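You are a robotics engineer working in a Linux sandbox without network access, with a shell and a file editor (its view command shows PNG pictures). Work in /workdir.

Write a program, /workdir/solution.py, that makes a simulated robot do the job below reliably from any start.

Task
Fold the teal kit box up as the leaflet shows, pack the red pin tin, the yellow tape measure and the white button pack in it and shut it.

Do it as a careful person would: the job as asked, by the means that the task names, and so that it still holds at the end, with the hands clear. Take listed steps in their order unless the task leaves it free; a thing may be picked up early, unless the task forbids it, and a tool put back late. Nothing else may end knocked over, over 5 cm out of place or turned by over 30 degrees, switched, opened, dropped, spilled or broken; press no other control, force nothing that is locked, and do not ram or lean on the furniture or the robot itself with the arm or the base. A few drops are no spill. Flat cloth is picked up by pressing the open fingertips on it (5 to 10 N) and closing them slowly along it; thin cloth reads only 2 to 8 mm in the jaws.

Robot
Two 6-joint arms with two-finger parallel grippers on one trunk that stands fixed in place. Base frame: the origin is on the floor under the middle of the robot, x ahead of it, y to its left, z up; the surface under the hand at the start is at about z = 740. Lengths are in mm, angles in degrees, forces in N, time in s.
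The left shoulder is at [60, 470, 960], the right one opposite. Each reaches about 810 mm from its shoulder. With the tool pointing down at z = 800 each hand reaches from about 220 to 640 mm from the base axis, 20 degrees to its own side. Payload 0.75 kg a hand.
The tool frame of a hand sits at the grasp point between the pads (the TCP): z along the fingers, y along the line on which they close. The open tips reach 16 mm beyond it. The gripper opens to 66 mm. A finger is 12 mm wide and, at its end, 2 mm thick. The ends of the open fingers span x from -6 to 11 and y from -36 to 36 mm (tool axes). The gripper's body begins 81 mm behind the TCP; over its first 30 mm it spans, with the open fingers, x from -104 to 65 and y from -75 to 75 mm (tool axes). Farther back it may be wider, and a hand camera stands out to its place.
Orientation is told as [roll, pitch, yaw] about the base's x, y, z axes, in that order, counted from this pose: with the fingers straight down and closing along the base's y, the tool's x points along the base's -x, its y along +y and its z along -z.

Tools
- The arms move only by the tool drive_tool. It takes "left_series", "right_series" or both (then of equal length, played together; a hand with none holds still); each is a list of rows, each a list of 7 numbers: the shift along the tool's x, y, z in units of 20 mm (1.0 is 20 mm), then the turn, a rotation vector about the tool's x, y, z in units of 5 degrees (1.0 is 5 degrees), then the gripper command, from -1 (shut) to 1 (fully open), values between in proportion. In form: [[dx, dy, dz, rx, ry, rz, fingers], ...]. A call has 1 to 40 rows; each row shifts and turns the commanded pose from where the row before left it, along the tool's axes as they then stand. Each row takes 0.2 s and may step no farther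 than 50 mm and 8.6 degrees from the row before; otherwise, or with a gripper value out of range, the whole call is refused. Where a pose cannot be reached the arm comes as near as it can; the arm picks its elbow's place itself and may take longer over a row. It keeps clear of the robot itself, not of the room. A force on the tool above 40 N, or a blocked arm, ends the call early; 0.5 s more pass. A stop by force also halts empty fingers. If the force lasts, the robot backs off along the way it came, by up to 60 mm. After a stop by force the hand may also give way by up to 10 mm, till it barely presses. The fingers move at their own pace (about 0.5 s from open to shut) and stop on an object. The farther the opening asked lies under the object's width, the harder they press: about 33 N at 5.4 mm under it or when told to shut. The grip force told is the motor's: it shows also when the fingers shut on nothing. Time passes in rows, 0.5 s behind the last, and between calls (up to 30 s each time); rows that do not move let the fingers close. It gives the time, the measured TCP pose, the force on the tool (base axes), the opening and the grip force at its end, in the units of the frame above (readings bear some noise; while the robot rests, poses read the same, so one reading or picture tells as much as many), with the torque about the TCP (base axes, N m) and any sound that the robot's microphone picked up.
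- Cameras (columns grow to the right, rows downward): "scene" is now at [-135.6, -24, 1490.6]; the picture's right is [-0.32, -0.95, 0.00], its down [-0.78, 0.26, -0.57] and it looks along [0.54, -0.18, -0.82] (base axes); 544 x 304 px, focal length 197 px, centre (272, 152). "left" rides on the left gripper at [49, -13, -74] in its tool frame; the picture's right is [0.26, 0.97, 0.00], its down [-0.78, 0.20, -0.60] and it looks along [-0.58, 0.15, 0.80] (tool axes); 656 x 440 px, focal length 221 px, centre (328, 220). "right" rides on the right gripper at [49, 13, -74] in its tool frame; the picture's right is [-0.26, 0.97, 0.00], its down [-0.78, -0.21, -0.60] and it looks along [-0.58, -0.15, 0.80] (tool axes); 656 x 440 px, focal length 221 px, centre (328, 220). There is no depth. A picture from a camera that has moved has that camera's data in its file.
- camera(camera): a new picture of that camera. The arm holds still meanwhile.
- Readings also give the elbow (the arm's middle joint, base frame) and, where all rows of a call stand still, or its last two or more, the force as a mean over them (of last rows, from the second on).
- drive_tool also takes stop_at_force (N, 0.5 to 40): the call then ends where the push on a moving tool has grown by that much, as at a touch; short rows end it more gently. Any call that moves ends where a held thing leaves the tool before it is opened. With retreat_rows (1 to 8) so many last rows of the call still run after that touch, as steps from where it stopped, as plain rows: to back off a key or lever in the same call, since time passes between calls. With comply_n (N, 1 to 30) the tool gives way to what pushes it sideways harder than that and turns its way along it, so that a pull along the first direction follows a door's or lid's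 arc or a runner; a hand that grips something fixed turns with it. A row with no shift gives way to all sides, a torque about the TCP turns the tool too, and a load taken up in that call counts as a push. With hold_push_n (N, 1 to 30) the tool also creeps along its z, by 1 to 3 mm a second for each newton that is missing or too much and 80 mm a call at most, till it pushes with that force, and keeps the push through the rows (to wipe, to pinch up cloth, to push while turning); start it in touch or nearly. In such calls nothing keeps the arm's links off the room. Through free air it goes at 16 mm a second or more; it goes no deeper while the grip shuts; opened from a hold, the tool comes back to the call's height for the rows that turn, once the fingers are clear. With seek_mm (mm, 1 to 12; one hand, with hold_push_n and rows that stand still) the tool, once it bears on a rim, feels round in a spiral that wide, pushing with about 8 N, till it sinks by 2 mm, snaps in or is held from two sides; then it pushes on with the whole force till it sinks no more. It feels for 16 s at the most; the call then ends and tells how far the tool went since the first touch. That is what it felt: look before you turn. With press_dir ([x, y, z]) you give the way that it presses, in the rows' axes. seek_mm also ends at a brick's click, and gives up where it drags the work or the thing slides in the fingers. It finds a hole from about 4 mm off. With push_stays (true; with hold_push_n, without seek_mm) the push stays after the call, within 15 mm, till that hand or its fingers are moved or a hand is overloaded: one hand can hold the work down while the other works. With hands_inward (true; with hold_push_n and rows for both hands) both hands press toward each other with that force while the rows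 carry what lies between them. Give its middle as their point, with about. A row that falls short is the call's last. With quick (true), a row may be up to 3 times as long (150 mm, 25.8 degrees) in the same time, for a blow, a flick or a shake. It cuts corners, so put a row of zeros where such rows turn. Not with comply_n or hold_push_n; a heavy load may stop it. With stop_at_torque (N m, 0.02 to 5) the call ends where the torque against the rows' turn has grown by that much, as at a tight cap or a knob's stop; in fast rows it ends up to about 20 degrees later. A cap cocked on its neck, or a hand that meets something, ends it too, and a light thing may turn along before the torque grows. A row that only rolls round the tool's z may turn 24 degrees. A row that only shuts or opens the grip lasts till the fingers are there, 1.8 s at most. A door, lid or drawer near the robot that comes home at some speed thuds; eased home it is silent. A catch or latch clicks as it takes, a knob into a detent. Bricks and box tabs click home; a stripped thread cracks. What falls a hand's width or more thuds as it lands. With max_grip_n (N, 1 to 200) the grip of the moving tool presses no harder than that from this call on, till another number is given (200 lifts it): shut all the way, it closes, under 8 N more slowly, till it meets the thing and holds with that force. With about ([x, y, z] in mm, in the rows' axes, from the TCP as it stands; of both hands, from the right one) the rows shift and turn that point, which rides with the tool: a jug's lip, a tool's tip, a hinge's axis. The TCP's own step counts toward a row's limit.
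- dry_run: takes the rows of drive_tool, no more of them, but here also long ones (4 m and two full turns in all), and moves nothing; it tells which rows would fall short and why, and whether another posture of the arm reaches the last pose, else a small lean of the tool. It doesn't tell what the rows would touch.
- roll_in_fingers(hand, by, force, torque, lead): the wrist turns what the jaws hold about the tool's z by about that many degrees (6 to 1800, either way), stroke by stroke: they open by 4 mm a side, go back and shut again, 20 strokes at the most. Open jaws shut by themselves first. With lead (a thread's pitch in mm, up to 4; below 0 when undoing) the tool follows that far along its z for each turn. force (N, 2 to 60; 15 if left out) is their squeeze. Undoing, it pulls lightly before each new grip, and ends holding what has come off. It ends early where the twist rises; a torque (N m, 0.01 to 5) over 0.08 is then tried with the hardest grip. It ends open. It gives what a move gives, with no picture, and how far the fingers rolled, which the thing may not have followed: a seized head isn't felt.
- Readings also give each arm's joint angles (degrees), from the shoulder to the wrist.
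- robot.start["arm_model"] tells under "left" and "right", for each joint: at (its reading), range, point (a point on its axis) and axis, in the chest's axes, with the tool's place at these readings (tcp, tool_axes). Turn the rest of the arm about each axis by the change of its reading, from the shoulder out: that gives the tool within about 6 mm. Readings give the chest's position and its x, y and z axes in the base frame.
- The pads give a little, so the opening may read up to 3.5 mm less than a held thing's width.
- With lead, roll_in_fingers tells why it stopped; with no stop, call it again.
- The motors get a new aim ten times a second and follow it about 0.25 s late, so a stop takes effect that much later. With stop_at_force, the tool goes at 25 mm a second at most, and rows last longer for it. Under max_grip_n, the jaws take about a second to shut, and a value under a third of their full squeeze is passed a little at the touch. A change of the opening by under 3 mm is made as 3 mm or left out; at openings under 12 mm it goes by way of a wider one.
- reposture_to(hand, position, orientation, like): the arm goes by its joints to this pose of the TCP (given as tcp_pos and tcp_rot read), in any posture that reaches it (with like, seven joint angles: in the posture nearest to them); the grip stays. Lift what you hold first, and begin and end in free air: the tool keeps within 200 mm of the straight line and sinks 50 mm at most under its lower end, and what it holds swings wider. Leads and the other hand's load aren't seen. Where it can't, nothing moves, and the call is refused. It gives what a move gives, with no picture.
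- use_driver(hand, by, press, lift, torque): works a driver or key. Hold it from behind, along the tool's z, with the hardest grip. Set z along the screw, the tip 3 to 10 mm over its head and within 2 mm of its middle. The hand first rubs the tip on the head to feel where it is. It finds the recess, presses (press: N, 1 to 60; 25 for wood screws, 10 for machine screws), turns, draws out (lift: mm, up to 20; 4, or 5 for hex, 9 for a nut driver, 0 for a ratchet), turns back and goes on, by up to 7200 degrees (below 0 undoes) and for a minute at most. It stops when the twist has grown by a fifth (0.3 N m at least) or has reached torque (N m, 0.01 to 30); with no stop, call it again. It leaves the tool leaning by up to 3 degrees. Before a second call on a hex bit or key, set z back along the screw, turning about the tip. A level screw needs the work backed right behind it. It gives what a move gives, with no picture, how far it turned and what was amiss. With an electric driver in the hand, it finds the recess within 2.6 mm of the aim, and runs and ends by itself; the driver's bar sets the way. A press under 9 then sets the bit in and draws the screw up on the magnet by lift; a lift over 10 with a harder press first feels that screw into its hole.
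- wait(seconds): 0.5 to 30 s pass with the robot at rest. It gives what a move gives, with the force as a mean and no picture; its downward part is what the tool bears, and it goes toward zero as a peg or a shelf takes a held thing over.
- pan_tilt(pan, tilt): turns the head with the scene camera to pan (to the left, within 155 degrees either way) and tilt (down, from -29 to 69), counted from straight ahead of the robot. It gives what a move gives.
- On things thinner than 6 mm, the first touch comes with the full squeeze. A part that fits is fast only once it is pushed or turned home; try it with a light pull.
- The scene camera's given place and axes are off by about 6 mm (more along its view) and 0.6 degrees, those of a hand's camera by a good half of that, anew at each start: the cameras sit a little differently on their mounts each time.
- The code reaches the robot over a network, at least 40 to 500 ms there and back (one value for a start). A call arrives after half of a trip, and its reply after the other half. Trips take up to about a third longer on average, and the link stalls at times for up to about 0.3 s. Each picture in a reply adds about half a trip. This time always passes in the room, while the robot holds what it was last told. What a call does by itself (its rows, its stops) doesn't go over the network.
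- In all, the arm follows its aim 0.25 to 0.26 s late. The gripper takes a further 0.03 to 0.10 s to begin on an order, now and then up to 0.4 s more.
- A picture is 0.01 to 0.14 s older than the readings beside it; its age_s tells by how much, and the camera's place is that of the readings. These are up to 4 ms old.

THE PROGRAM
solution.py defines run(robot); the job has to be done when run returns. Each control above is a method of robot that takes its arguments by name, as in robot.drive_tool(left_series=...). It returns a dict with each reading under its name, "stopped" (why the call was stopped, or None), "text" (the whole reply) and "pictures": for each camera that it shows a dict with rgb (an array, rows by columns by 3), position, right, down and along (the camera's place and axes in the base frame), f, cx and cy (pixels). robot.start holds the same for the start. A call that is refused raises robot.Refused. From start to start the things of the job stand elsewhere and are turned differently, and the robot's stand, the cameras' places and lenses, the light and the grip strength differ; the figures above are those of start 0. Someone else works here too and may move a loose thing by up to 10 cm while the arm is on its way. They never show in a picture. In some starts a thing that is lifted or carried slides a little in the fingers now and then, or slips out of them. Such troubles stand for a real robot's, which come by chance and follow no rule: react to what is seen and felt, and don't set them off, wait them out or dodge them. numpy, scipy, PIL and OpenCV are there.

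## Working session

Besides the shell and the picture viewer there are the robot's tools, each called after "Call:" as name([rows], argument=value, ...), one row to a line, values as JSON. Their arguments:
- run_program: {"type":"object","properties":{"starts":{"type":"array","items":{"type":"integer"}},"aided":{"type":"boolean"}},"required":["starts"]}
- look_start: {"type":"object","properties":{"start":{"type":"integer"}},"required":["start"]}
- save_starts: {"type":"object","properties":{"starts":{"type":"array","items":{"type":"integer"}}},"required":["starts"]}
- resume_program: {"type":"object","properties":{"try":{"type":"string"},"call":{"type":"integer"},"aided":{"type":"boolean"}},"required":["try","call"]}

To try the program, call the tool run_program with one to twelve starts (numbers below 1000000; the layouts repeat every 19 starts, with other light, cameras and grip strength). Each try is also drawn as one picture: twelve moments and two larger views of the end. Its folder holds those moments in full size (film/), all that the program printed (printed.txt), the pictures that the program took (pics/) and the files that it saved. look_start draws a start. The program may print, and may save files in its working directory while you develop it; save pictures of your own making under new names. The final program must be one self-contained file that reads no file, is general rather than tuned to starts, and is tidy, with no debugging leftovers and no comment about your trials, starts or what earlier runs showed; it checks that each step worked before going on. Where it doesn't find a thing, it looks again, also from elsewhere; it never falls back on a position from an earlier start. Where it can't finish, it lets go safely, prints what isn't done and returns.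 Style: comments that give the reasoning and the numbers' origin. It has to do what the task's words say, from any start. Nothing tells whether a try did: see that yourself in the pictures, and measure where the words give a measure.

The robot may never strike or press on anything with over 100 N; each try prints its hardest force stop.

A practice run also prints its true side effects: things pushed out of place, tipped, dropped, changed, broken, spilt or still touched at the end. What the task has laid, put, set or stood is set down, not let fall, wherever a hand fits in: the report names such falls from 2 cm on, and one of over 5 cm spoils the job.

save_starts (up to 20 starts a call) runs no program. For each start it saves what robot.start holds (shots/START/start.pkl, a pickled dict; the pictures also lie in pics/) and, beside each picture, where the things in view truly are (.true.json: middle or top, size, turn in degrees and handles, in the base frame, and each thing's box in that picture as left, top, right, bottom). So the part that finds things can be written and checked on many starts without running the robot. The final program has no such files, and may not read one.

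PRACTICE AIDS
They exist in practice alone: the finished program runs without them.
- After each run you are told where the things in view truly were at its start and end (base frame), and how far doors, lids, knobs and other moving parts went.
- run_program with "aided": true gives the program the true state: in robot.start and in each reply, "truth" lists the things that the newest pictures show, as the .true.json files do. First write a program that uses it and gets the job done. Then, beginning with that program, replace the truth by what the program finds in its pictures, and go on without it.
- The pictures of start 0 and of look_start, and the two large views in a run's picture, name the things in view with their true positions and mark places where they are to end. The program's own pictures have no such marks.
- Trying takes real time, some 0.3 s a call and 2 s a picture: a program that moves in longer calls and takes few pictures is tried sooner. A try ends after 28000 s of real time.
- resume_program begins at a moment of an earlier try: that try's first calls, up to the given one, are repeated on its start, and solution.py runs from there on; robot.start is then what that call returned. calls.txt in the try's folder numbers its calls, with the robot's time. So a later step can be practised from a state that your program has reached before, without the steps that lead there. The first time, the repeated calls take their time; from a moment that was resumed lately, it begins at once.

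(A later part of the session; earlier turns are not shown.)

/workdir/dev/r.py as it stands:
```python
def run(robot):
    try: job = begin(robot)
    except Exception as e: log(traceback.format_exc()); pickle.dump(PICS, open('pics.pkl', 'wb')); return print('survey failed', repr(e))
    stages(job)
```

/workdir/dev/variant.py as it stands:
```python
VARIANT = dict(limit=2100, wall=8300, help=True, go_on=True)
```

```bash
cd /workdir/dev; cat spy.py truth.py r_res.py; cat stub.py; cat all.sh
```

```text
# ------------------------------- development only -------------------------------
import pickle, glob, time, sys, types, traceback
np.set_printoptions(suppress=True, precision=1, linewidth=200)
T0 = time.time()
LOG = open('log.txt', 'w')
def log(*a): print(*a, file=LOG, flush=True)
SHORT = {'left side': 'near', 'right side': 'far', 'left front ear': 'near front ear', 'right front ear': 'far front ear', 'left back ear': 'near back ear',
         'right back ear': 'far back ear', 'front wall': 'front', 'wall top': 'top', 'inner wall': 'inner', 'back wall': 'back', 'lid': 'lid', 'left lid wing': 'near wing', 'right lid wing': 'far wing'}
ABBR = {'far': 'F', 'near': 'N', 'front': 'fr', 'top': 'to', 'inner': 'in', 'back': 'ba', 'lid': 'li', 'tuck': 'tu', 'far wing': 'Fw', 'near wing': 'Nw', 'far front ear': 'Ff', 'near front ear': 'Nf', 'far back ear': 'Fb', 'near back ear': 'Nb'}
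class Spy:
    def __init__(s, robot, n=0):
        s.robot = robot; s.start = robot.start; s.Refused = robot.Refused; s.n = n; s.truth = robot.start.get('truth'); s.last = robot.start; s.bad = 0; s.known = {}; s.things = {}; s.shown = {}; s.note()
    def __getattr__(s, name):
        def call(**kw):
            r = getattr(s.robot, name)(**kw); s.n += 1; s.truth = r.get('truth', s.truth); s.note()
            if 'left_tcp_pos' in r: s.last = r
            if r.get('t', 0) > VARIANT.get('limit', 1e9) or time.time() - T0 > VARIANT.get('wall', 1e9): raise RuntimeError('time cap')
            extra = [l for l in r['text'].split('\n') if not l.startswith(('t:', 'left_', 'right_', 'chest', 'left joints', 'right joints', 'head', 'taken', 'stops so far'))]
            if extra: log('   !', s.n, str(extra)[:220])
            return r
        return call
    def note(s):
        for t in s.truth or []:
            s.things[t['name']] = t
            if t['name'] == 'teal kit box': s.known.update(x=t['centre'][0], y=t['centre'][1], yaw=t['yaw'], z=t['centre'][2], tilt=t['tilt'])
            elif 'now' in t and t['name'].startswith('teal'): s.known[SHORT.get(t['name'][13:], 'tuck')] = t['now']
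    def state(s): return {k: v for k, v in s.known.items() if k not in ('z', 'tilt')}
    def brief(s, full=False):
        out = [f'{ABBR.get(k, k)}={v:g}' for k, v in s.known.items() if (abs(v) > .5 and (k != 'z' or v > 742) if full else abs(v - s.shown.get(k, 0)) >= 1)]
        s.shown.update({k: v for k, v in s.known.items() if full or abs(v - s.shown.get(k, 0)) >= 1}); return ' '.join(out)
JOB = None
def who():
    skip = ('play', 'spy_play', 'move', 'fly', 'follow', 'release', 'who', '<listcomp>', '<dictcomp>', 'spy_look', 'look')
    return next(f'{f.name}' for f in traceback.extract_stack()[::-1] if f.name not in skip)
_play = Body.play
def spy_play(self, paths, free=False, **options):
    try: done = _play(self, paths, free, **options)
    except Stopped as e: log('   ! ', who(), e); raise
    box = JOB.box if JOB else None; parts = []
    for h in paths:
        a = self.arms[h]; R = box.R if box else np.eye(3)
        parts.append(f"{h[0]} {np.round(box.local(a.pose.p) if box else a.pose.p).astype(int)} e{(a.pose.p - a.goal.p + a.ahead) @ R} F{np.round(a.force @ R).astype(int)} o{a.opening:.0f} g{self.reply[h + '_gripper_force']:.0f}")
    log(' ', self.robot.n, who(), *parts, '|', self.robot.brief()); return done
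Body.play = spy_play
PICS = []
_look = Body.look
def spy_look(self, name):
    view = _look(self, name)
    PICS.append(dict(n=self.robot.n, name=name, q=view.q, opening=view.opening, truth=dict(self.robot.known), things=dict(self.robot.things), who=[f.name for f in traceback.extract_stack()[-9:-1]], prior=JOB.box.state if JOB and JOB.box else None,
                     cal={h: a.cal.values for h, a in self.arms.items()}, arms={h: (a.q, a.opening) for h, a in self.arms.items()}, scene_error=self.scene_error, frame=getattr(JOB, 'frame', None), doubt=dict(JOB.doubt), locked=JOB.locked))
    return view
Body.look = spy_look
def timed(cls, name, show=lambda *a: ''):
    f = getattr(cls, name)
    def g(self, *a, **k):
        t = time.process_time(); log(f'>{name}', *[x for x in a if isinstance(x, (str, int, float, np.ndarray))]); r = f(self, *a, **k)
        if show(r) != '': log(f'<{name}', show(r), f'cpu {time.process_time() - t:.1f}')
        return r
    setattr(cls, name, g)
timed(Placer, 'best_placing', lambda r: str(r)); timed(Folder, 'stroke'); timed(Folder, 'lift'); timed(Tray, 'push_ear'); timed(Tray, 'roll_front'); timed(Tray, 'crease_front'); timed(Lid, 'raise_back'); timed(Lid, 'push_shut'); timed(Packer, 'bring'); timed(Packer, 'slid', lambda r: str(r)); timed(Room, 'back_off'); timed(Room, 'look_around'); timed(Placer, 'slide')
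_choose = Placer.choose
def spy_choose(self, step):
    r = _choose(self, step); log('  margin', step.__qualname__.split('.')[0], round(r[0], 1)); return r
Placer.choose = spy_choose
def _mod():
    m = types.ModuleType('solmod'); sys.modules['solmod'] = m
    for k, v in list(globals().items()):
        if isinstance(v, type) and v.__module__ in (__name__, 'solmod', 'builtins') and k[0].isupper(): v.__module__ = 'solmod'; setattr(m, k, v)
def save(job, name):
    _mod(); body = job.body; r, rep = body.robot, body.reply; body.robot = None; body.reply = {k: v for k, v in rep.items() if k != 'pictures'}
    pickle.dump((r.n, r.known, r.things, job), open(f'ck_{name}.pkl', 'wb')); body.robot = r; body.reply = rep; log('CHECKPOINT', name, 'call', r.n, 't', rep['t'], r.brief(True))
def job_from(robot, run, name):
    global JOB
    _mod(); n, known, things, JOB = pickle.load(open(glob.glob(f'/workdir/runs/{run}*/ck_{name}.pkl')[0], 'rb'))
    JOB.body.robot = Spy(robot, n); JOB.body.robot.known = {**known, **JOB.body.robot.known}; JOB.body.robot.things = {**things, **JOB.body.robot.things}; return JOB
def to_seen(job, p, yaw):
    """true frame -> the frame of the calibration"""
    true, seen = job.frame; d = seen[2] - true[2]
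    return (rot(Z, d) @ (vec(p[0], p[1], 0) - true * [1, 1, 0]) + seen * [1, 1, 0])[:2], yaw + d
FITS = []
_follow_box = follow_box
def follow_box(*a):
    FITS.append(_follow_box(*a)); return FITS[-1]
def short(box): return ' '.join(f'{ABBR.get(k, k)}={v:.0f}' for k, v in box.state.items() if abs(v) > 3)
_observe = Room.observe
def spy_observe(self, *hands):
    FITS.clear(); _observe(self, *hands); r = self.body.robot; st = r.state()
    head = ('   ->', r.n, ''.join(h[0] for h in hands), ' '.join(f'{f.share:.2f}/{f.count}' for f in FITS), '' if self.sure else 'UNSURE', *[self.arms[h].offset for h in hands])
    if 'x' not in st: return log(*head, short(self.box))
    p, yaw = to_seen(self, (st['x'], st['y']), st['yaw']); true = self.box.but(st).placed((*p, yaw))
    d = {k: self.box[k] - true[k] for k in true.state}; d['inner'] += d['top']; d['top'] /= 2
    off = [k for k, v in d.items() if abs(v) > (3.5 if k in 'xy' else 1.5 if k == 'yaw' else 5)]
    bad = [k for k, v in d.items() if abs(v) > (8 if k in 'xy' else 4 if k == 'yaw' else 25 if 'ear' in k else 14)]
    log(*head, r.brief(True), *(['ERR'] + [f'{ABBR.get(k, k)} {self.box[k]:.0f}/{true[k]:.0f}' for k in off] if off else []), 'BAD' if bad else '')
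    if bad and VARIANT.get('help'): self.box, self.sure = true, True; log('   HELP', bad)
Room.observe = spy_observe
_spot = Packer.spot
def spy_spot(self, name, sights, *a):
    th = _spot(self, name, sights, *a); t = self.body.robot.things.get(name); ok = th is not None
    if t:
        p, yaw = to_seen(self, t['centre'], t['yaw'])
        log('   thing', name, ok, t['centre'], t['yaw'], t['tilt'], 'err', *([np.r_[th.foot - [*p, t['foot_top_z'][0]], (th.yaw - yaw + 90) % 180 - 90]] if ok else []))
    else: log('   thing', name, ok, *([th.foot, round(th.yaw)] if ok else []))
    return th
Packer.spot = spy_spot
_calibrate = calibrate
def calibrate(views, box):
    r = _calibrate(views, box); log('CALIBRATE', r[2].placing, [(len(m), np.median(abs(m)).round(2).item()) for m in r[3]]); return r
def begin(robot):
    global JOB
    JOB = job = Job(Body(Spy(robot))); job.survey(); st = job.body.robot.state(); T = job.body.robot.things
    job.frame = (vec(st['x'], st['y'], st['yaw']) if 'x' in st else job.box.placing, job.box.placing)
    log('SURVEY', *job.frame, 'leaflet', job.leaflet.foot, 'board', job.board.centre, [(k, T[k]['centre']) for k in ('box leaflet', 'notions board') if k in T]); [log(a.cal.values) for a in job.arms.values()]
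    save(job, 'survey'); return job
def stages(job, first='fold_sides', last=None):
    names = ['fold_sides', 'fold_ears', 'lock_front', 'fold_flaps', 'stand_back', 'pack_all', 'shut']
    for name in names[names.index(first):names.index(last) + 1 if last else None]:
        try:
            getattr(job, name)(); save(job, name)
        except Exception as e:
            log(traceback.format_exc()); print('failed in', name, repr(e)[:70], end=' ')
            if 'time cap' in repr(e): break
            try: job.withdraw(); job.sure = False
            except Exception: break
            if name in ('stand_back', 'shut') or not VARIANT.get('go_on'): break
        finally: pickle.dump(PICS, open('pics.pkl', 'wb'))
    else: print('done', end=' ')
    print('t', round(job.body.reply['t']), 'wall', round(time.time() - T0))
def run(robot):
    job = job_from(robot, '052_start31', 'fold_flaps')
    for a in job.arms.values(): a.offset = np.zeros(3)
    job.doubt, job.sure, job.things = dict(job.DRIFT), True, {}
    job.locked = ('far', 'near', *FRONT, 'far front ear', 'near front ear')
    job.stand_back = lambda: job.fold_back([shut_step])
    job.pack_all = lambda: job.park('left')
    global save
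    save = lambda *a: None
    stages(job, 'stand_back')
# kinematic dry run of the whole job: python3 stub.py STARTS...
import os, sys, pickle, json, glob, time
os.makedirs('/tmp/off', exist_ok=True); os.chdir('/tmp/off')
exec(open('/tmp/sol_stub.py').read())
TP = np.load('/workdir/dev/trueposes.npy')
STEPS = ('go', 'tow', 'drag', 'lift', 'stroke', 'push_ear', 'crease_front', 'roll_front', 'raise_back', 'push_shut', 'bring', '<module>')
class Kin:
    Refused = Exception
    def __init__(s, n):
        s.start = pickle.load(open(f'/workdir/shots/{n}/start.pkl', 'rb')); s.pose = {h: read_pose(s.start, h) for h in HANDS}; s.open = {h: 66 for h in HANDS}; s.t = 0; s.pics = 0; s.low = {}
        s.start['truth'] = [t for f in glob.glob(f'/workdir/shots/{n}/pics/*.true.json') for t in json.load(open(f))['things']]
    def reply(s):
        r = dict(stopped=None, text='t: 0', t=s.t)
        for h, (p, R) in s.pose.items():
            r.update({h + '_tcp_pos': p, h + '_tcp_rot': Rotation.from_matrix(R @ FINGERS_DOWN).as_euler('xyz', degrees=True), h + '_opening': s.open[h], h + '_contact_force': np.zeros(3), h + '_gripper_force': 5, h + '_joint angles': [50] * 7})
        return r
    def drive_tool(s, **kw):
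        for h in HANDS:
            for row in kw.get(h + '_series', []):
                p, R = s.pose[h]; s.pose[h] = (p + R @ np.array(row[:3]) * 20, R @ turn_by(np.array(row[3:6]) * 5)); s.open[h] = (row[6] + 1) * 33
                q = joint_angles(h, *s.pose[h]); k = next(f.name for f in traceback.extract_stack()[::-1] if f.name in STEPS) if q[4] < 11 else None
                if k: s.low[h[0] + k] = min(s.low.get(h[0] + k, 99), round(q[4]))
                assert length(np.array(row[:3])) <= 2.5 and length(np.array(row[3:6])) <= 1.72
        s.t += 0.2 * len(kw.get('left_series', kw.get('right_series'))) + 0.7
        return s.reply()
    def camera(s, camera): s.pics += 1; return {**s.reply(), 'pictures': s.start['pictures']}
def give(self, q, pose): return _give(self, q, pose) * (np.ndim(q) > 1)
_give = Arm.give; Arm.give = give
def observe(self, *hands):
    self.box = Box({k: np.float64(v) for k, v in self.box.state.items()}); self.body.looked = True; self.body.robot.robot.pics += len(hands) + 1; self.doubt = dict(self.DRIFT)
    if self.box['top'] == 90: self.body.heard += 'click'
    for e in EARS:
        if -20 < self.box[e] < -3: self.box = self.box.but({e: -30 if 'far' in e else -38})
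    for w in ('far wing', 'near wing', 'tuck', 'far', 'near'):
        if self.box[w] == 85: self.box = self.box.but({w: 91 if 'wing' in w else 85})
Room.observe = observe
def spot(self, name, sights, *a):
    t = self.body.robot.things[name]; return self.things.get(name, Thing(name, (*t['centre'][:2], 749), t['yaw']))
Packer.spot = spot; Packer.holds = lambda s, n: True; Packer.slid = lambda *a: 0 * Z; Board.find = classmethod(lambda c, s: None)
Room.sight = lambda s, n: None
_pinch = Tray.pinch_front; Tray.pinch_front = lambda s, a: _pinch(s, a) or True
_slide = Placer.slide
def slide(self, placing): self.slides.append((0, np.round(placing).astype(int).tolist())); _slide(self, placing)
Placer.slide = slide
_ready = Placer.get_ready
def ready(self, step, *a):
    r = _ready(self, step, *a); m = _choose(self, step)[0]
    if m < 2: self.worst.append((step.__qualname__[:6], round(m)))
    return r
Placer.get_ready = ready
for n in map(int, sys.argv[1:]):
    LOG = open(f'log{n}.txt', 'w'); t0 = time.time()
    robot = Kin(n); JOB = job = Job(Body(Spy(robot))); job.slides = []; job.worst = []
    for a in job.arms.values(): a.lag[:] = 0; a.learn = lambda b: None
    job.box = Box(dict(zip(('x', 'y', 'yaw'), TP[n][:3]))); job.frame = (job.box.placing,) * 2
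    T = job.body.robot.things
    T.setdefault('box leaflet', dict(centre=(632, 147, 0) if n == 16 else (max(TP[n][0] + 247, 570), 140, 0), yaw=-90))
    if 'notions board' not in T: T['notions board'] = dict(centre=(vec(*T['red pin tin']['centre']) + T['white button pack']['centre']) / 2, yaw=T['red pin tin']['yaw'] - 3)
    t = T['box leaflet']; job.leaflet = Leaflet(vec(*t['centre']) - rot(Z, t['yaw'] + 90) @ X * 96, t['yaw'] + 90)
    t = T.get('notions board'); job.board = Board(t['centre'], t['yaw'])
    for k in SIZES:
        if k not in T: T[k] = dict(centre=2 * vec(*t['centre']) - next(T[o]['centre'] for o in SIZES if o in T and o[0] != 'y') if k[0] != 'y' else t['centre'], yaw=t['yaw'], tilt=0, foot_top_z=[749, 769])
    for h in HANDS[::-1]: job.body.fly(h, job.PARK[h])
    save = lambda *a: None
    try: stages(job)
    except Exception as e: print('ERR', repr(e))
    _mod(); job.body.robot = None; pickle.dump((job.box.state, job.leaflet, job.board), open(f'end{n}.pkl', 'wb'))
    print(n, 'foot', round(job.leaflet.foot[0]), 't', round(robot.t), 'pics', robot.pics, 'cpu', round(time.time() - t0), np.round(TP[n][:3]), [s[1] for s in job.slides], robot.low, 'worst', job.worst)
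cd /workdir/dev; (python3 stub.py 0 1 2 3 4 5 6 7 8 16 > /tmp/a.txt 2>&1 &  python3 stub.py 9 10 11 12 13 14 15 17 18 > /tmp/b.txt 2>&1; wait); cat /tmp/a.txt /tmp/b.txt | grep -v '^x=\|^done' | cut -c1-250 | sed 's/, /,/g'
```

```bash
cd /workdir/dev; ./build.sh spy.py truth.py variant.py r.py; cp ../solution.py /tmp/sol_stub.py; sed -i 's/, go_on=True//' /tmp/sol_stub.py; (python3 stub.py 10 > /tmp/a.txt 2>&1 & python3 stub.py 18 > /tmp/b.txt 2>&1; wait); cat /tmp/a.txt /tmp/b.txt | cut -c1-600; for s in 66 46 51; do echo == $s; grep -B0 -E 'BAD' /workdir/runs/059_start$s/log.txt | cut -c1-260; done
```

```text
done t 1072 wall 26
10 foot 481 t 1072 pics 157 cpu 26 [273. 165. -20.] [[294, 260, -20], [312, 280, -20], [378, 360, -20], [294, 180, -10], [360, 120, 5], [294, 140, 0], [360, 120, 10], [264, -40, -25], [306, -20, -10]] {'llift': 6, 'lstroke': 3} worst []
done t 1132 wall 28
18 foot 485 t 1132 pics 167 cpu 28 [282. 136. -15.] [[312, 300, -15], [318, 300, -15], [372, 420, -25], [288, 180, -5], [372, 140, 10], [348, 120, 5], [348, 220, 10], [348, 120, 15], [360, 120, 10], [372, 80, 10], [396, 40, 5]] {'llift': 4, 'lstroke': 4} worst []
== 66
   -> 177 l 0.81/455  [-0.3 -1.  -0.8] x=368 y=237 yaw=-19 N=85.7 Nf=-36 Nb=-36 F=85.6 Ff=-20 Fb=-20 ERR li 5/-0 Nb -5/-36 BAD
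--
   -> 401 lr 0.81/578  [ 0.8  1.3 -0. ] [-0.1 -0.4  0.8] x=358 y=103 yaw=6 fr=8.1 N=88 Nf=92.5 to=60.4 in=1.4 Nb=94.2 F=80.4 Ff=88.2 Fb=92.5 ERR to 26/60 BAD
--
   -> 441 lr 0.84/728  [ 0.6  2.1 -1.4] [-0.2  0.9 -0.9] x=345 y=108 yaw=2 fr=89.4 N=90.3 Nf=89.6 to=91.2 in=88 Nb=93.9 F=89.3 Ff=89.6 Fb=92.8 ERR to 62/91 in 85/88 F 95/89 Nb 100/94 BAD
--
   -> 667 l 0.71/716  [ 3.4  2.7 -3.3] x=346 y=92 yaw=-12 fr=89.4 N=90.2 Nf=89.6 to=91.2 in=88 Nb=93.7 F=89.3 Ff=89.6 Fb=92.3 Fw=93.8 Nw=92.5 ERR fr 98/89 in 94/88 F 98/89 Fb 124/92 Nb 76/94 x 352/346 BAD
--
   -> 686 l 0.69/441  [ 4.5 -0.9 -0.7] x=346 y=77 yaw=-12 fr=89.4 N=90.2 Nf=89.6 to=91.2 in=88 Nb=93.7 F=89.3 Ff=89.6 Fb=92.3 Fw=93.8 tu=10.3 Nw=92.4 ERR in 91/88 tu 32/10 Fw 102/94 y 81/77 BAD
--
   -> 719 l 0.61/429  [ 1.7 -1.   0.5] x=347 y=37 yaw=-15 fr=89.4 N=90.2 Nf=89.6 to=91.2 in=88 Nb=93.3 F=89.3 Ff=89.6 Fb=91.9 Fw=93.8 tu=30.6 Nw=92.4 ERR in 92/88 tu 58/31 F 96/89 Fb 86/92 Fw 104/94 Nb 106/93 x 356/347 y 46/37 BAD
--
   -> 742 l 0.63/461  [ 0.6  6.  -3.6] x=347 y=11 yaw=-17 fr=89.4 N=90.2 Nf=89.6 to=91.2 in=88 Nb=93.3 F=89.3 Ff=89.6 Fb=91.8 Fw=93.8 tu=46.7 Nw=92.4 ERR in 91/88 ba -5/-0 Fb 106/92 Fw 99/94 Nb 83/93 Nw 99/92 x 355/347 y 16/11 BAD
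--
   -> 793 lr 0.68/567  [ 2.8  3.1 -1.6] [ 2.3  0.4 -0.6] x=334 y=21 yaw=-14 fr=89.4 N=90.2 Nf=89.6 to=91.2 in=88 ba=15.6 Nb=93.3 F=89.3 Ff=89.6 Fb=91.8 Fw=93.8 li=-1.9 tu=60.1 Nw=89.6 ERR tu 66/60 Fb 117/92 x 340/334 BAD
--
   -> 888 r 0.71/482  [ 2.4  0.8 -2.1] x=337 y=21 yaw=-17 fr=89.4 N=90.2 Nf=89.6 to=91.2 in=88 ba=38.8 Nb=92.8 F=89.3 Ff=89.6 Fb=91.8 Fw=93.8 li=10.1 tu=53.2 Nw=89.7 ERR in 92/88 ba 23/39 li 16/10 tu 72/53 F 97/89 Fw 99/94 Nb 104/93 Nw 83/90 x 344/337 BAD
--
   -> 907 lr 0.68/419  [-0.7  0.6 -0.3] [ 5.1  2.5 -1.3] x=337 y=21 yaw=-16 fr=89.4 N=90.2 Nf=89.6 to=91.2 in=88 ba=38.8 Nb=92.8 F=89.3 Ff=89.6 Fb=91.8 Fw=93.8 li=10 tu=53.2 Nw=89.7 ERR ba 23/39 li 25/10 tu 64/53 Fw 101/94 Nb 106/93 Nw 96/90 x 345/337 BAD
== 46
   -> 68 l 0.58/225  [ 1.1  0.  -0.1] x=313 y=163 yaw=-1 F=36.2 ERR F 61/36 Ff -9/0 N 7/0 Nf 13/-0 Nb 11/0 BAD
--
   -> 366 lr 0.73/379  [5.3 0.3 0.1] [0.8 3.7 0.6] x=321 y=126 yaw=-4 fr=87.5 to=25.5 in=-4.8 Ff=89.2 F=82.7 N=83.4 Fb=94 Nb=94.4 Nf=93.5 ERR fr 96/88 to 9/26 in 3/-5 Nw 10/0 x 330/322 yaw -2/-4 BAD
--
   -> 371 lr 0.71/272  [-0.6 -0.5 -0.2] [0.7 0.1 0.6] x=320 y=156 yaw=-5 fr=49.3 to=44.1 in=-1 Ff=87.6 F=82.7 N=83.4 Fb=94 Nb=94.3 Nf=93.3 ERR fr 88/49 to 3/44 in -12/-1 BAD
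--
   -> 428 lr 0.46/214 0.45/218  [ 5.2  3.7 -2.2] [-1.6  1.8 -1.2] x=307 y=148 yaw=-5 z=750 tilt=5 fr=39 to=86.9 in=4.8 Ff=87.2 F=81.3 N=83.4 ba=2.9 Fb=94 Nb=94 li=1.5 Nf=93.2 ERR fr 49/39 to 49/87 in 65/5 ba -5/3 F 89/81 x 329/308 yaw 1/-5 BAD
--
   -> 509 r 0.68/201  [0.8 1.5 0.5] x=317 y=137 yaw=8 fr=51.8 to=60.3 in=45.7 Ff=86.4 F=82.9 N=89.5 Fb=93.8 Nb=93.9 Nf=89.5 ERR to 91/60 in 26/46 F 90/83 Ff 75/86 N 83/90 x 325/318 yaw 10/8 BAD
--
   -> 540 r 0.80/480  [-1.5  2.1  1. ] x=323 y=144 yaw=11 fr=89.5 to=82.1 in=97.1 Ff=89.6 F=88.8 N=89.4 Fb=93.7 Nb=93.9 Nf=89.6 ERR fr 96/90 in 112/97 F 96/89 Nf 83/90 x 329/324 y 151/147 BAD
== 51
   -> 76 l 0.78/360  [-0.7 -0.6  0.2] x=335 y=157 yaw=1 F=80.5 Fb=-9.5 Nb=0.6 Ff=-9.5 ERR to 12/-0 in -7/-0 li -17/-0 Nf -6/0 Nb -5/1 Nw 19/0 BAD
--
   -> 373 lr 0.68/385  [2.7 0.  2.3] [-1.1 -0.  -3.5] x=340 y=151 z=750 tilt=4 ba=2.8 F=77 N=80 in=5.8 Fb=92.8 fr=40.4 Nb=91.8 to=95.4 li=1 Ff=88.1 Nf=89.4 ERR to 42/95 ba -5/3 BAD
--
   -> 377 l 0.66/363  [0.9 2.3 2. ] x=341 y=158 yaw=1 F=77 N=80 in=0.7 Fb=92.6 fr=38.9 Nb=91.7 to=58.1 Ff=88.1 Nf=89.3 ERR fr 49/39 to 88/58 in 15/1 Fw 6/0 Nb 86/92 Nw -6/0 y 165/159 BAD
--
   -> 430 lr 0.46/338 0.45/325  [ 1.3 -4.  -2.8] [2.8 2.4 2.4] x=314 y=162 yaw=7 F=85.5 N=87.3 in=3.6 Fb=92.5 fr=62 Nb=91.7 to=75.3 Ff=88.5 Nf=88.8 ERR fr 93/62 to 13/75 in 46/4 ba -6/-0 F 94/86 Ff 82/88 x 319/311 y 142/163 BAD
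--
   -> 434 l 0.73/349  [ 2.7 -1.   0.1] x=315 y=170 yaw=8 F=85.4 N=87.2 in=1.5 Fb=92.5 fr=47.6 Nb=91.7 to=58.3 Ff=88.5 Nf=88.8 ERR to 81/58 in 3/2 F 95/85 x 317/312 BAD
--
   -> 481 r 0.81/447  [-0.6 -1.  -1.1] x=319 y=153 yaw=11 F=88.8 N=88.8 in=98.3 Fb=92.4 fr=89.5 Nb=91.6 to=80.8 Ff=89.6 Nf=89.6 ERR fr 113/90 to 93/81 in 80/98 li 5/-0 F 99/89 N 96/89 Nw 12/0 x 324/316 yaw 13/11 BAD
--
   -> 493 lr 0.72/573  [ 2.9  0.7 -0.5] [ 2.2 -2.1  1.3] x=319 y=153 yaw=11 F=89.2 N=89.2 in=88.8 Fb=92.4 fr=89.4 Nb=91.6 to=90.4 Ff=89.6 Nf=89.6 ERR to 71/90 in 83/89 Ff 84/90 x 321/316 BAD
--
   -> 579 l 0.78/597  [-0.6 -1.4 -0.1] x=369 y=76 yaw=7 F=89.2 N=89.2 in=88.8 Fb=92.3 fr=89.4 Nb=91.5 to=90.4 Ff=89.6 Nf=89.6 Fw=92.5 ERR Fb 121/92 BAD
--
   -> 688 lr 0.55/343 0.55/341  [-0.3 -1.8  0.5] [-0.8  1.1 -0.1] x=400 y=68 yaw=2 F=89.2 N=89.2 in=88.8 Fb=92.2 fr=89.4 Nb=91.4 to=90.4 Ff=89.6 Nf=89.6 Nw=94.2 Fw=92.4 tu=62.2 ERR in 92/89 Fb 105/92 Nb 131/91 BAD
--
   -> 701 lr 0.62/502  [ 0.9 -0.6 -0.8] [ 2.2 -0.9  1.2] x=391 y=63 yaw=1 F=89.2 N=89.2 in=88.8 Fb=92.2 fr=89.4 Nb=91.4 to=90.4 Ff=89.6 Nf=89.6 Nw=94.2 Fw=92.4 tu=62.1 ERR Nb 117/91 x 394/388 BAD
--
   -> 714 lr 0.60/309  [ 0.   0.2 -0.7] [1.1 0.  2.8] x=392 y=66 yaw=1 ba=18.6 F=89.2 N=89.2 in=88.8 Fb=92.2 fr=89.4 Nb=91.4 to=90.4 Ff=89.6 Nf=89.6 Nw=89.9 Fw=92.4 tu=62.1 ERR ba 25/19 li -7/-0 Nb 97/91 x 402/389 BAD
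--
   -> 774 r 0.53/293 0.47/265  [ 0.5 -0.3 -2.4] x=393 y=63 ba=38.6 F=89.2 N=89.2 in=88.8 Fb=92.2 fr=89.4 Nb=91.4 to=90.4 li=10 Ff=89.6 Nf=89.6 Nw=89.9 Fw=92.4 tu=51.2 ERR ba 24/39 li 26/10 Fb 107/92 Nw 75/90 x 394/390 BAD
--
   -> 796 r 0.77/481  [ 6.  -1.8 -1. ] x=393 y=63 ba=38.5 F=89.2 N=89.2 in=88.8 Fb=92.2 fr=89.4 Nb=91.4 to=90.4 li=9.9 Ff=89.6 Nf=89.6 Nw=89.9 Fw=92.4 tu=51.2 ERR ba 32/38 li 15/10 Fw 104/92 Nw 81/90 x 399/390 BAD
--
   -> 846 lr 0.75/663  [ 6.  -1.4 -0.9] [ 3.7 -3.4  0.8] x=391 y=61 yaw=-1 ba=87.6 F=89.7 N=89.7 in=88.5 Fb=90.3 fr=89.4 Nb=90.2 to=90.7 li=92.8 Ff=89.6 Nf=89.6 Nw=89.8 Fw=91.5 tu=87 ERR li 132/93 Fb 77/90 Nb 84/90 Nw 95/90 x 397/388 BAD
```

```bash
cd /workdir/dev; cat src/b_watch.py; cat x8.py; cat x5.py
```

```text
# ---------------------------------------------------------------------------------------------
# Following the box. After each step its place and creases are searched for about what the step
# should have left, and then fitted. A sight is a view with the camera that took it.
# ---------------------------------------------------------------------------------------------
# What speaks for an edge: rows by what shows just inside it, columns by what shows just outside.
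EVIDENCE = np.zeros((6, 6), np.float32)
EVIDENCE[ROOM], EVIDENCE[TEAL] = -1, (0.2, 0.4, 1, 0, 1, 0.2)
# How far the edges move (mm) for each degree of a crease, or each unit of the placing.
LEVERS = {**dict.fromkeys(CREASES, 0.9), 'x': 1, 'y': 1, 'yaw': 2.6, 'front': 1.5, 'back': 3.0, 'lid': 2.6}
# In the order of folding; with the far ones in, there is more room for the near ones.
EARS = ('far front ear', 'far back ear', 'near back ear', 'near front ear')
# The angles at which a crease can be at rest.
RESTS = {**dict.fromkeys(CREASES, (-4, 98)), **dict.fromkeys(EARS, (-45, 125)), 'inner': (-10, 120), 'lid': (-20, 98)}
# Creases that are searched together, since either moves the same edges.
SEARCHES = [('far',), ('near',), *zip(EARS), ('front', 'top'), ('top', 'inner'), ('back', 'lid'), ('far wing',), ('near wing',), ('tuck',)]
# A fitted box, its values' standard errors, the cameras' errors, and the share and count of its edge points that were borne out.
Fit = namedtuple('Fit', 'box errors cameras share count')


def shape_in(view, camera, corners):
    """The convex outline of some points in a picture, as far as they lie in front of the camera."""
    depth = view.depth(camera, corners) - 15
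    a, b = np.nonzero((depth[:, None] > 0) & (depth < 0))
    cuts = corners[a] + (corners[b] - corners[a]) * (depth[a] / (depth[a] - depth[b]))[:, None]
    pixels = np.round(view.project(camera, np.vstack([corners[depth > 0], cuts]))).astype(np.int32)
    return cv2.convexHull(pixels) if len(pixels) else np.zeros((1, 1, 2), np.int32)


class Clues:
    """What a picture shows of some panels: the teal and the rims that the box's other, known panels do not explain."""

    def __init__(self, view, camera, box, known):
        self.view, self.camera = view, camera
        faces, rims = np.zeros((2, view.height, view.width), np.uint8)
        for name in known:
            p, R = box.frame(name)
            corners = np.array([(*corner, height) for corner in PANELS[name].outline for height in (0, CARD)])
            shape = shape_in(view, camera, p + corners @ R.T)
            cv2.polylines(cv2.fillConvexPoly(faces, shape, 1), [shape], True, 1, 3)
            cv2.polylines(rims, [shape], True, int(R[2, 2] < 0.9), 9 if view.name in HANDS else 3)
        self.kind = np.where(faces & (view.kind == TEAL), np.uint8(KNOWN), view.kind)
        self.rim = np.minimum(cv2.dilate(view.rim, np.ones((3, 3))) / 12, 1) * (1 - rims)

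    def shown(self, image, local):
        return self.view.nearest(image, local[..., :2] * (self.view.f / np.maximum(local[..., 2:], 1e-3)) + np.float32(self.view.centre))

    def agreement(self, boxes, name, blur):
        """How well a panel of each of a stack of boxes agrees with the picture, where it may be off by blur mm.
        One panel may hide another, so only bare room inside a panel counts against it."""
        (p, R), every = boxes.frame(name), int(np.clip(blur / 1.5, 2, 4))
        middle, out, cut = (part[::every] for part in EDGES[name])
        origin = np.float32((p - self.camera[0]) @ self.camera[1])[..., None, :]
        axes = np.float32(np.swapaxes(R, -1, -2) @ self.camera[1])
        middle, out, normal = origin + np.float32(middle) @ axes, np.float32(out) @ axes, axes[..., 2:, :]
        face = middle - normal * np.sign(np.sum(origin * normal, -1, keepdims=True)) * CARD / 2
        step = out * np.maximum(middle[..., 2:] * 1.5 / self.view.f, np.float32(blur))
        score = EVIDENCE.take(self.shown(self.kind, face - step) * len(EVIDENCE) + self.shown(self.kind, face + step))
        if blur < 5:
            score += self.shown(self.rim, middle) * (cut & (np.sum(middle * out, -1) < 0))
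        return score.sum(-1) * every / 2


def search(sights, box, doubt, keys, names, known=(), least=0.0):
    """Searches some of the box's values on a coarse grid and then on a fine one, by the look of some panels.
    The less a value is in doubt, the more it takes to change it."""
    clues = [Clues(view, camera, box, known) for view, camera in sights]
    levers, found = np.array([LEVERS[key] for key in keys]), box
    spans = np.maximum(np.minimum([3.5 * doubt[key] for key in keys], 100) * levers, least)
    # The grid's step (mm) is as fine as some hundred trials allow.
    step = max(2.5, (np.prod(2 * spans) / (600 + 50 * least)) ** (1 / len(keys)))
    while True:
        grid = np.meshgrid(*[found[key] + np.arange(-n, n + 1) * step / lever for key, n, lever in zip(keys, np.ceil(spans / step), levers)])
        trials = found.but({key: np.clip(values.ravel(), *RESTS.get(key, (-np.inf, np.inf))) for key, values in zip(keys, grid)})
        score = sum(clue.agreement(trials, name, max(2.5, 0.8 * step)) for clue in clues for name in names)
        score = score - sum(((trials[key] - box[key]) / max(doubt[key], least / lever)) ** 2 for key, lever in zip(keys, levers))
        found = found.but({key: trials[key][score.argmax()] for key in keys})
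        if step < 3:
            return found
        spans, step = np.full(len(keys), step), max(2.5, step / 3)


def fit_box(sights, box, doubt):
    """Fits the box, and a small error of each camera, to the edges."""
    keys = [*PLACE, *CREASES]
    # What the calibration leaves: about 2.5 mm and 0.4 degrees for a hand's camera; the scene camera does not move.
    spread = np.concatenate([[doubt[key] for key in keys]] + [np.repeat((2.5, 0.4) if view.name in HANDS else (1, 0.07), 3) for view, _ in sights])

    def unpack(x):
        errors = x[len(keys):].reshape(-1, 6)
        return [moved(camera, error) for (_, camera), error in zip(sights, errors)], box.but({key: box[key] + d for key, d in zip(keys, x)})

    def misses(x):
        cameras, placed = unpack(x)
        return np.concatenate([m.misses(camera, placed) for m, camera in zip(matches, cameras)])

    x = np.zeros(len(spread))
    for reach in (8, 5, 3):
        cameras, placed = unpack(x)
        matches = [Matches(view, camera, placed, reach if view.name in HANDS else reach / 2) for (view, _), camera in zip(sights, cameras)]
        by_box, by_camera = zip(*[m.slopes(camera, placed) for m, camera in zip(matches, cameras)])
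        x, errors = robust_fit(misses, spread, x, reach / 3, np.hstack([np.vstack(by_box), block_diag(*by_camera)]))
    good = np.sum(np.abs(misses(x)) < 1.2)
    return Fit(unpack(x)[1], dict(zip(keys, errors)), x[len(keys):].reshape(-1, 6), good / max(sum(m.due for m in matches), 1), good)


def fit_creases(sights, box, doubt, loose):
    """Searches the creases one after another, from the floor outward, and then fits them all."""
    for keys in SEARCHES:
        moving = hanging_on(keys[0])
        if max(doubt[key] for key in keys) > 2:
            # Panels on a loose crease that is searched later would mislead.
            later = {part for name in hanging_on(keys[-1])[1:] if doubt[name] > 10 and name != 'inner' for part in hanging_on(name)}
            box = search(sights, box, doubt, keys, [name for name in moving if name not in later],
                         [name for name in PANELS if name not in loose and name not in moving])
            loose = loose - (set(moving) - later)
    return fit_box(sights, box, doubt)


def follow_box(sights, box, doubt, wide=0.0):
    """Finds the box near where it should be, or within wide mm of that."""
    loose = {part for name in CREASES if doubt[name] > 10 for part in hanging_on(name)}
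    found = search(sights, box, doubt, PLACE, [name for name in PANELS if name not in loose], least=wide)
    # Upright walls show little of their colour and can mislead the search, so the box may as well have stayed where it was.
    starts = [found, box] if length((found.placing - box.placing) * [1, 1, LEVERS['yaw']]) > 7 and not wide else [found]
    return max((fit_creases(sights, start, doubt, loose) for start in starts), key=lambda fit: fit.count)
__name__='x'; exec(open('/workdir/dev/x5.py').read())
_m=types.ModuleType('solmod') if 0 else None
for run,ns in (('058',(592,593,594)),('057',(598,599,600))):
    P=load2(run); ps=[P[n] for n in ns if n in P]
    S=[(v,camera_of(p,v)) for p in ps for v in [view_of(p)]]; p=ps[-1]; tb=true_box(p)
    prior=Box(p['prior']).but(back=41,lid=9); doubt={**p['doubt'],'back':9,'lid':9,'x':6,'y':6,'yaw':2.5,**dict.fromkeys(p['locked'],1.0)}
    for d in (doubt,{**p['doubt'],**dict.fromkeys(p['locked'],1.0)}):
        t=time.time(); f=follow_box(S,prior,d); print(run,round(f.share,2),f.count,{k:(round(prior[k]),round(f.box[k]),round(tb[k])) for k in ('x','y','yaw','back','lid','tuck')},round(time.time()-t,1))
exec(open('/workdir/dev/data.py').read())
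def load2(run):
    d=glob.glob(f'/workdir/runs/{run}*')[0]; P=pickle.load(open(d+'/pics.pkl','rb'))
    F=sorted([f for f in glob.glob(d+'/pics/*.png') if '/000_' not in f],key=lambda f:int(os.path.basename(f).split('_')[0]))[-len(P):]
    for p,f in zip(P,F): p['file']=f; assert p['name'] in os.path.basename(f)
    return {p['n']:p for p in P}
def outline(im,v,c,th,col):
    o=rectangle(th.length,th.width) if th.length>th.width else 25*np.array([(cos(a),sin(a)) for a in range(0,360,24)])
    for h in (0,th.height):
        px=v.project(c,th.foot+np.c_[o,np.full(len(o),h)]@rot(Z,th.yaw).T); cv2.polylines(im,[np.round(px*16).astype(np.int32)],True,col,1,cv2.LINE_AA,4)
if __name__=='__main__':
  P=load2('057'); ims=[]
  for n in (649,654,672,682,686,697):
    p=P[n]; v=view_of(p); c=camera_of(p,v); t=p['things'][PACK]; xy,y=seen(p,t['centre'],t['yaw']); im=v.rgb.copy()
    outline(im,v,c,Thing(PACK,(*xy,t['foot_top_z'][0]),y),(255,0,0)); ims.append(label(im[:330,100:560].copy(),str(n)))
  for n in (599,600,601):
    p=P[n]; v=view_of(p); c=camera_of(p,v); ims.append(label(cv2.resize(draw(v,c,true_box(p)),(460,330)),str(n)))
  sheet(ims,3)
```

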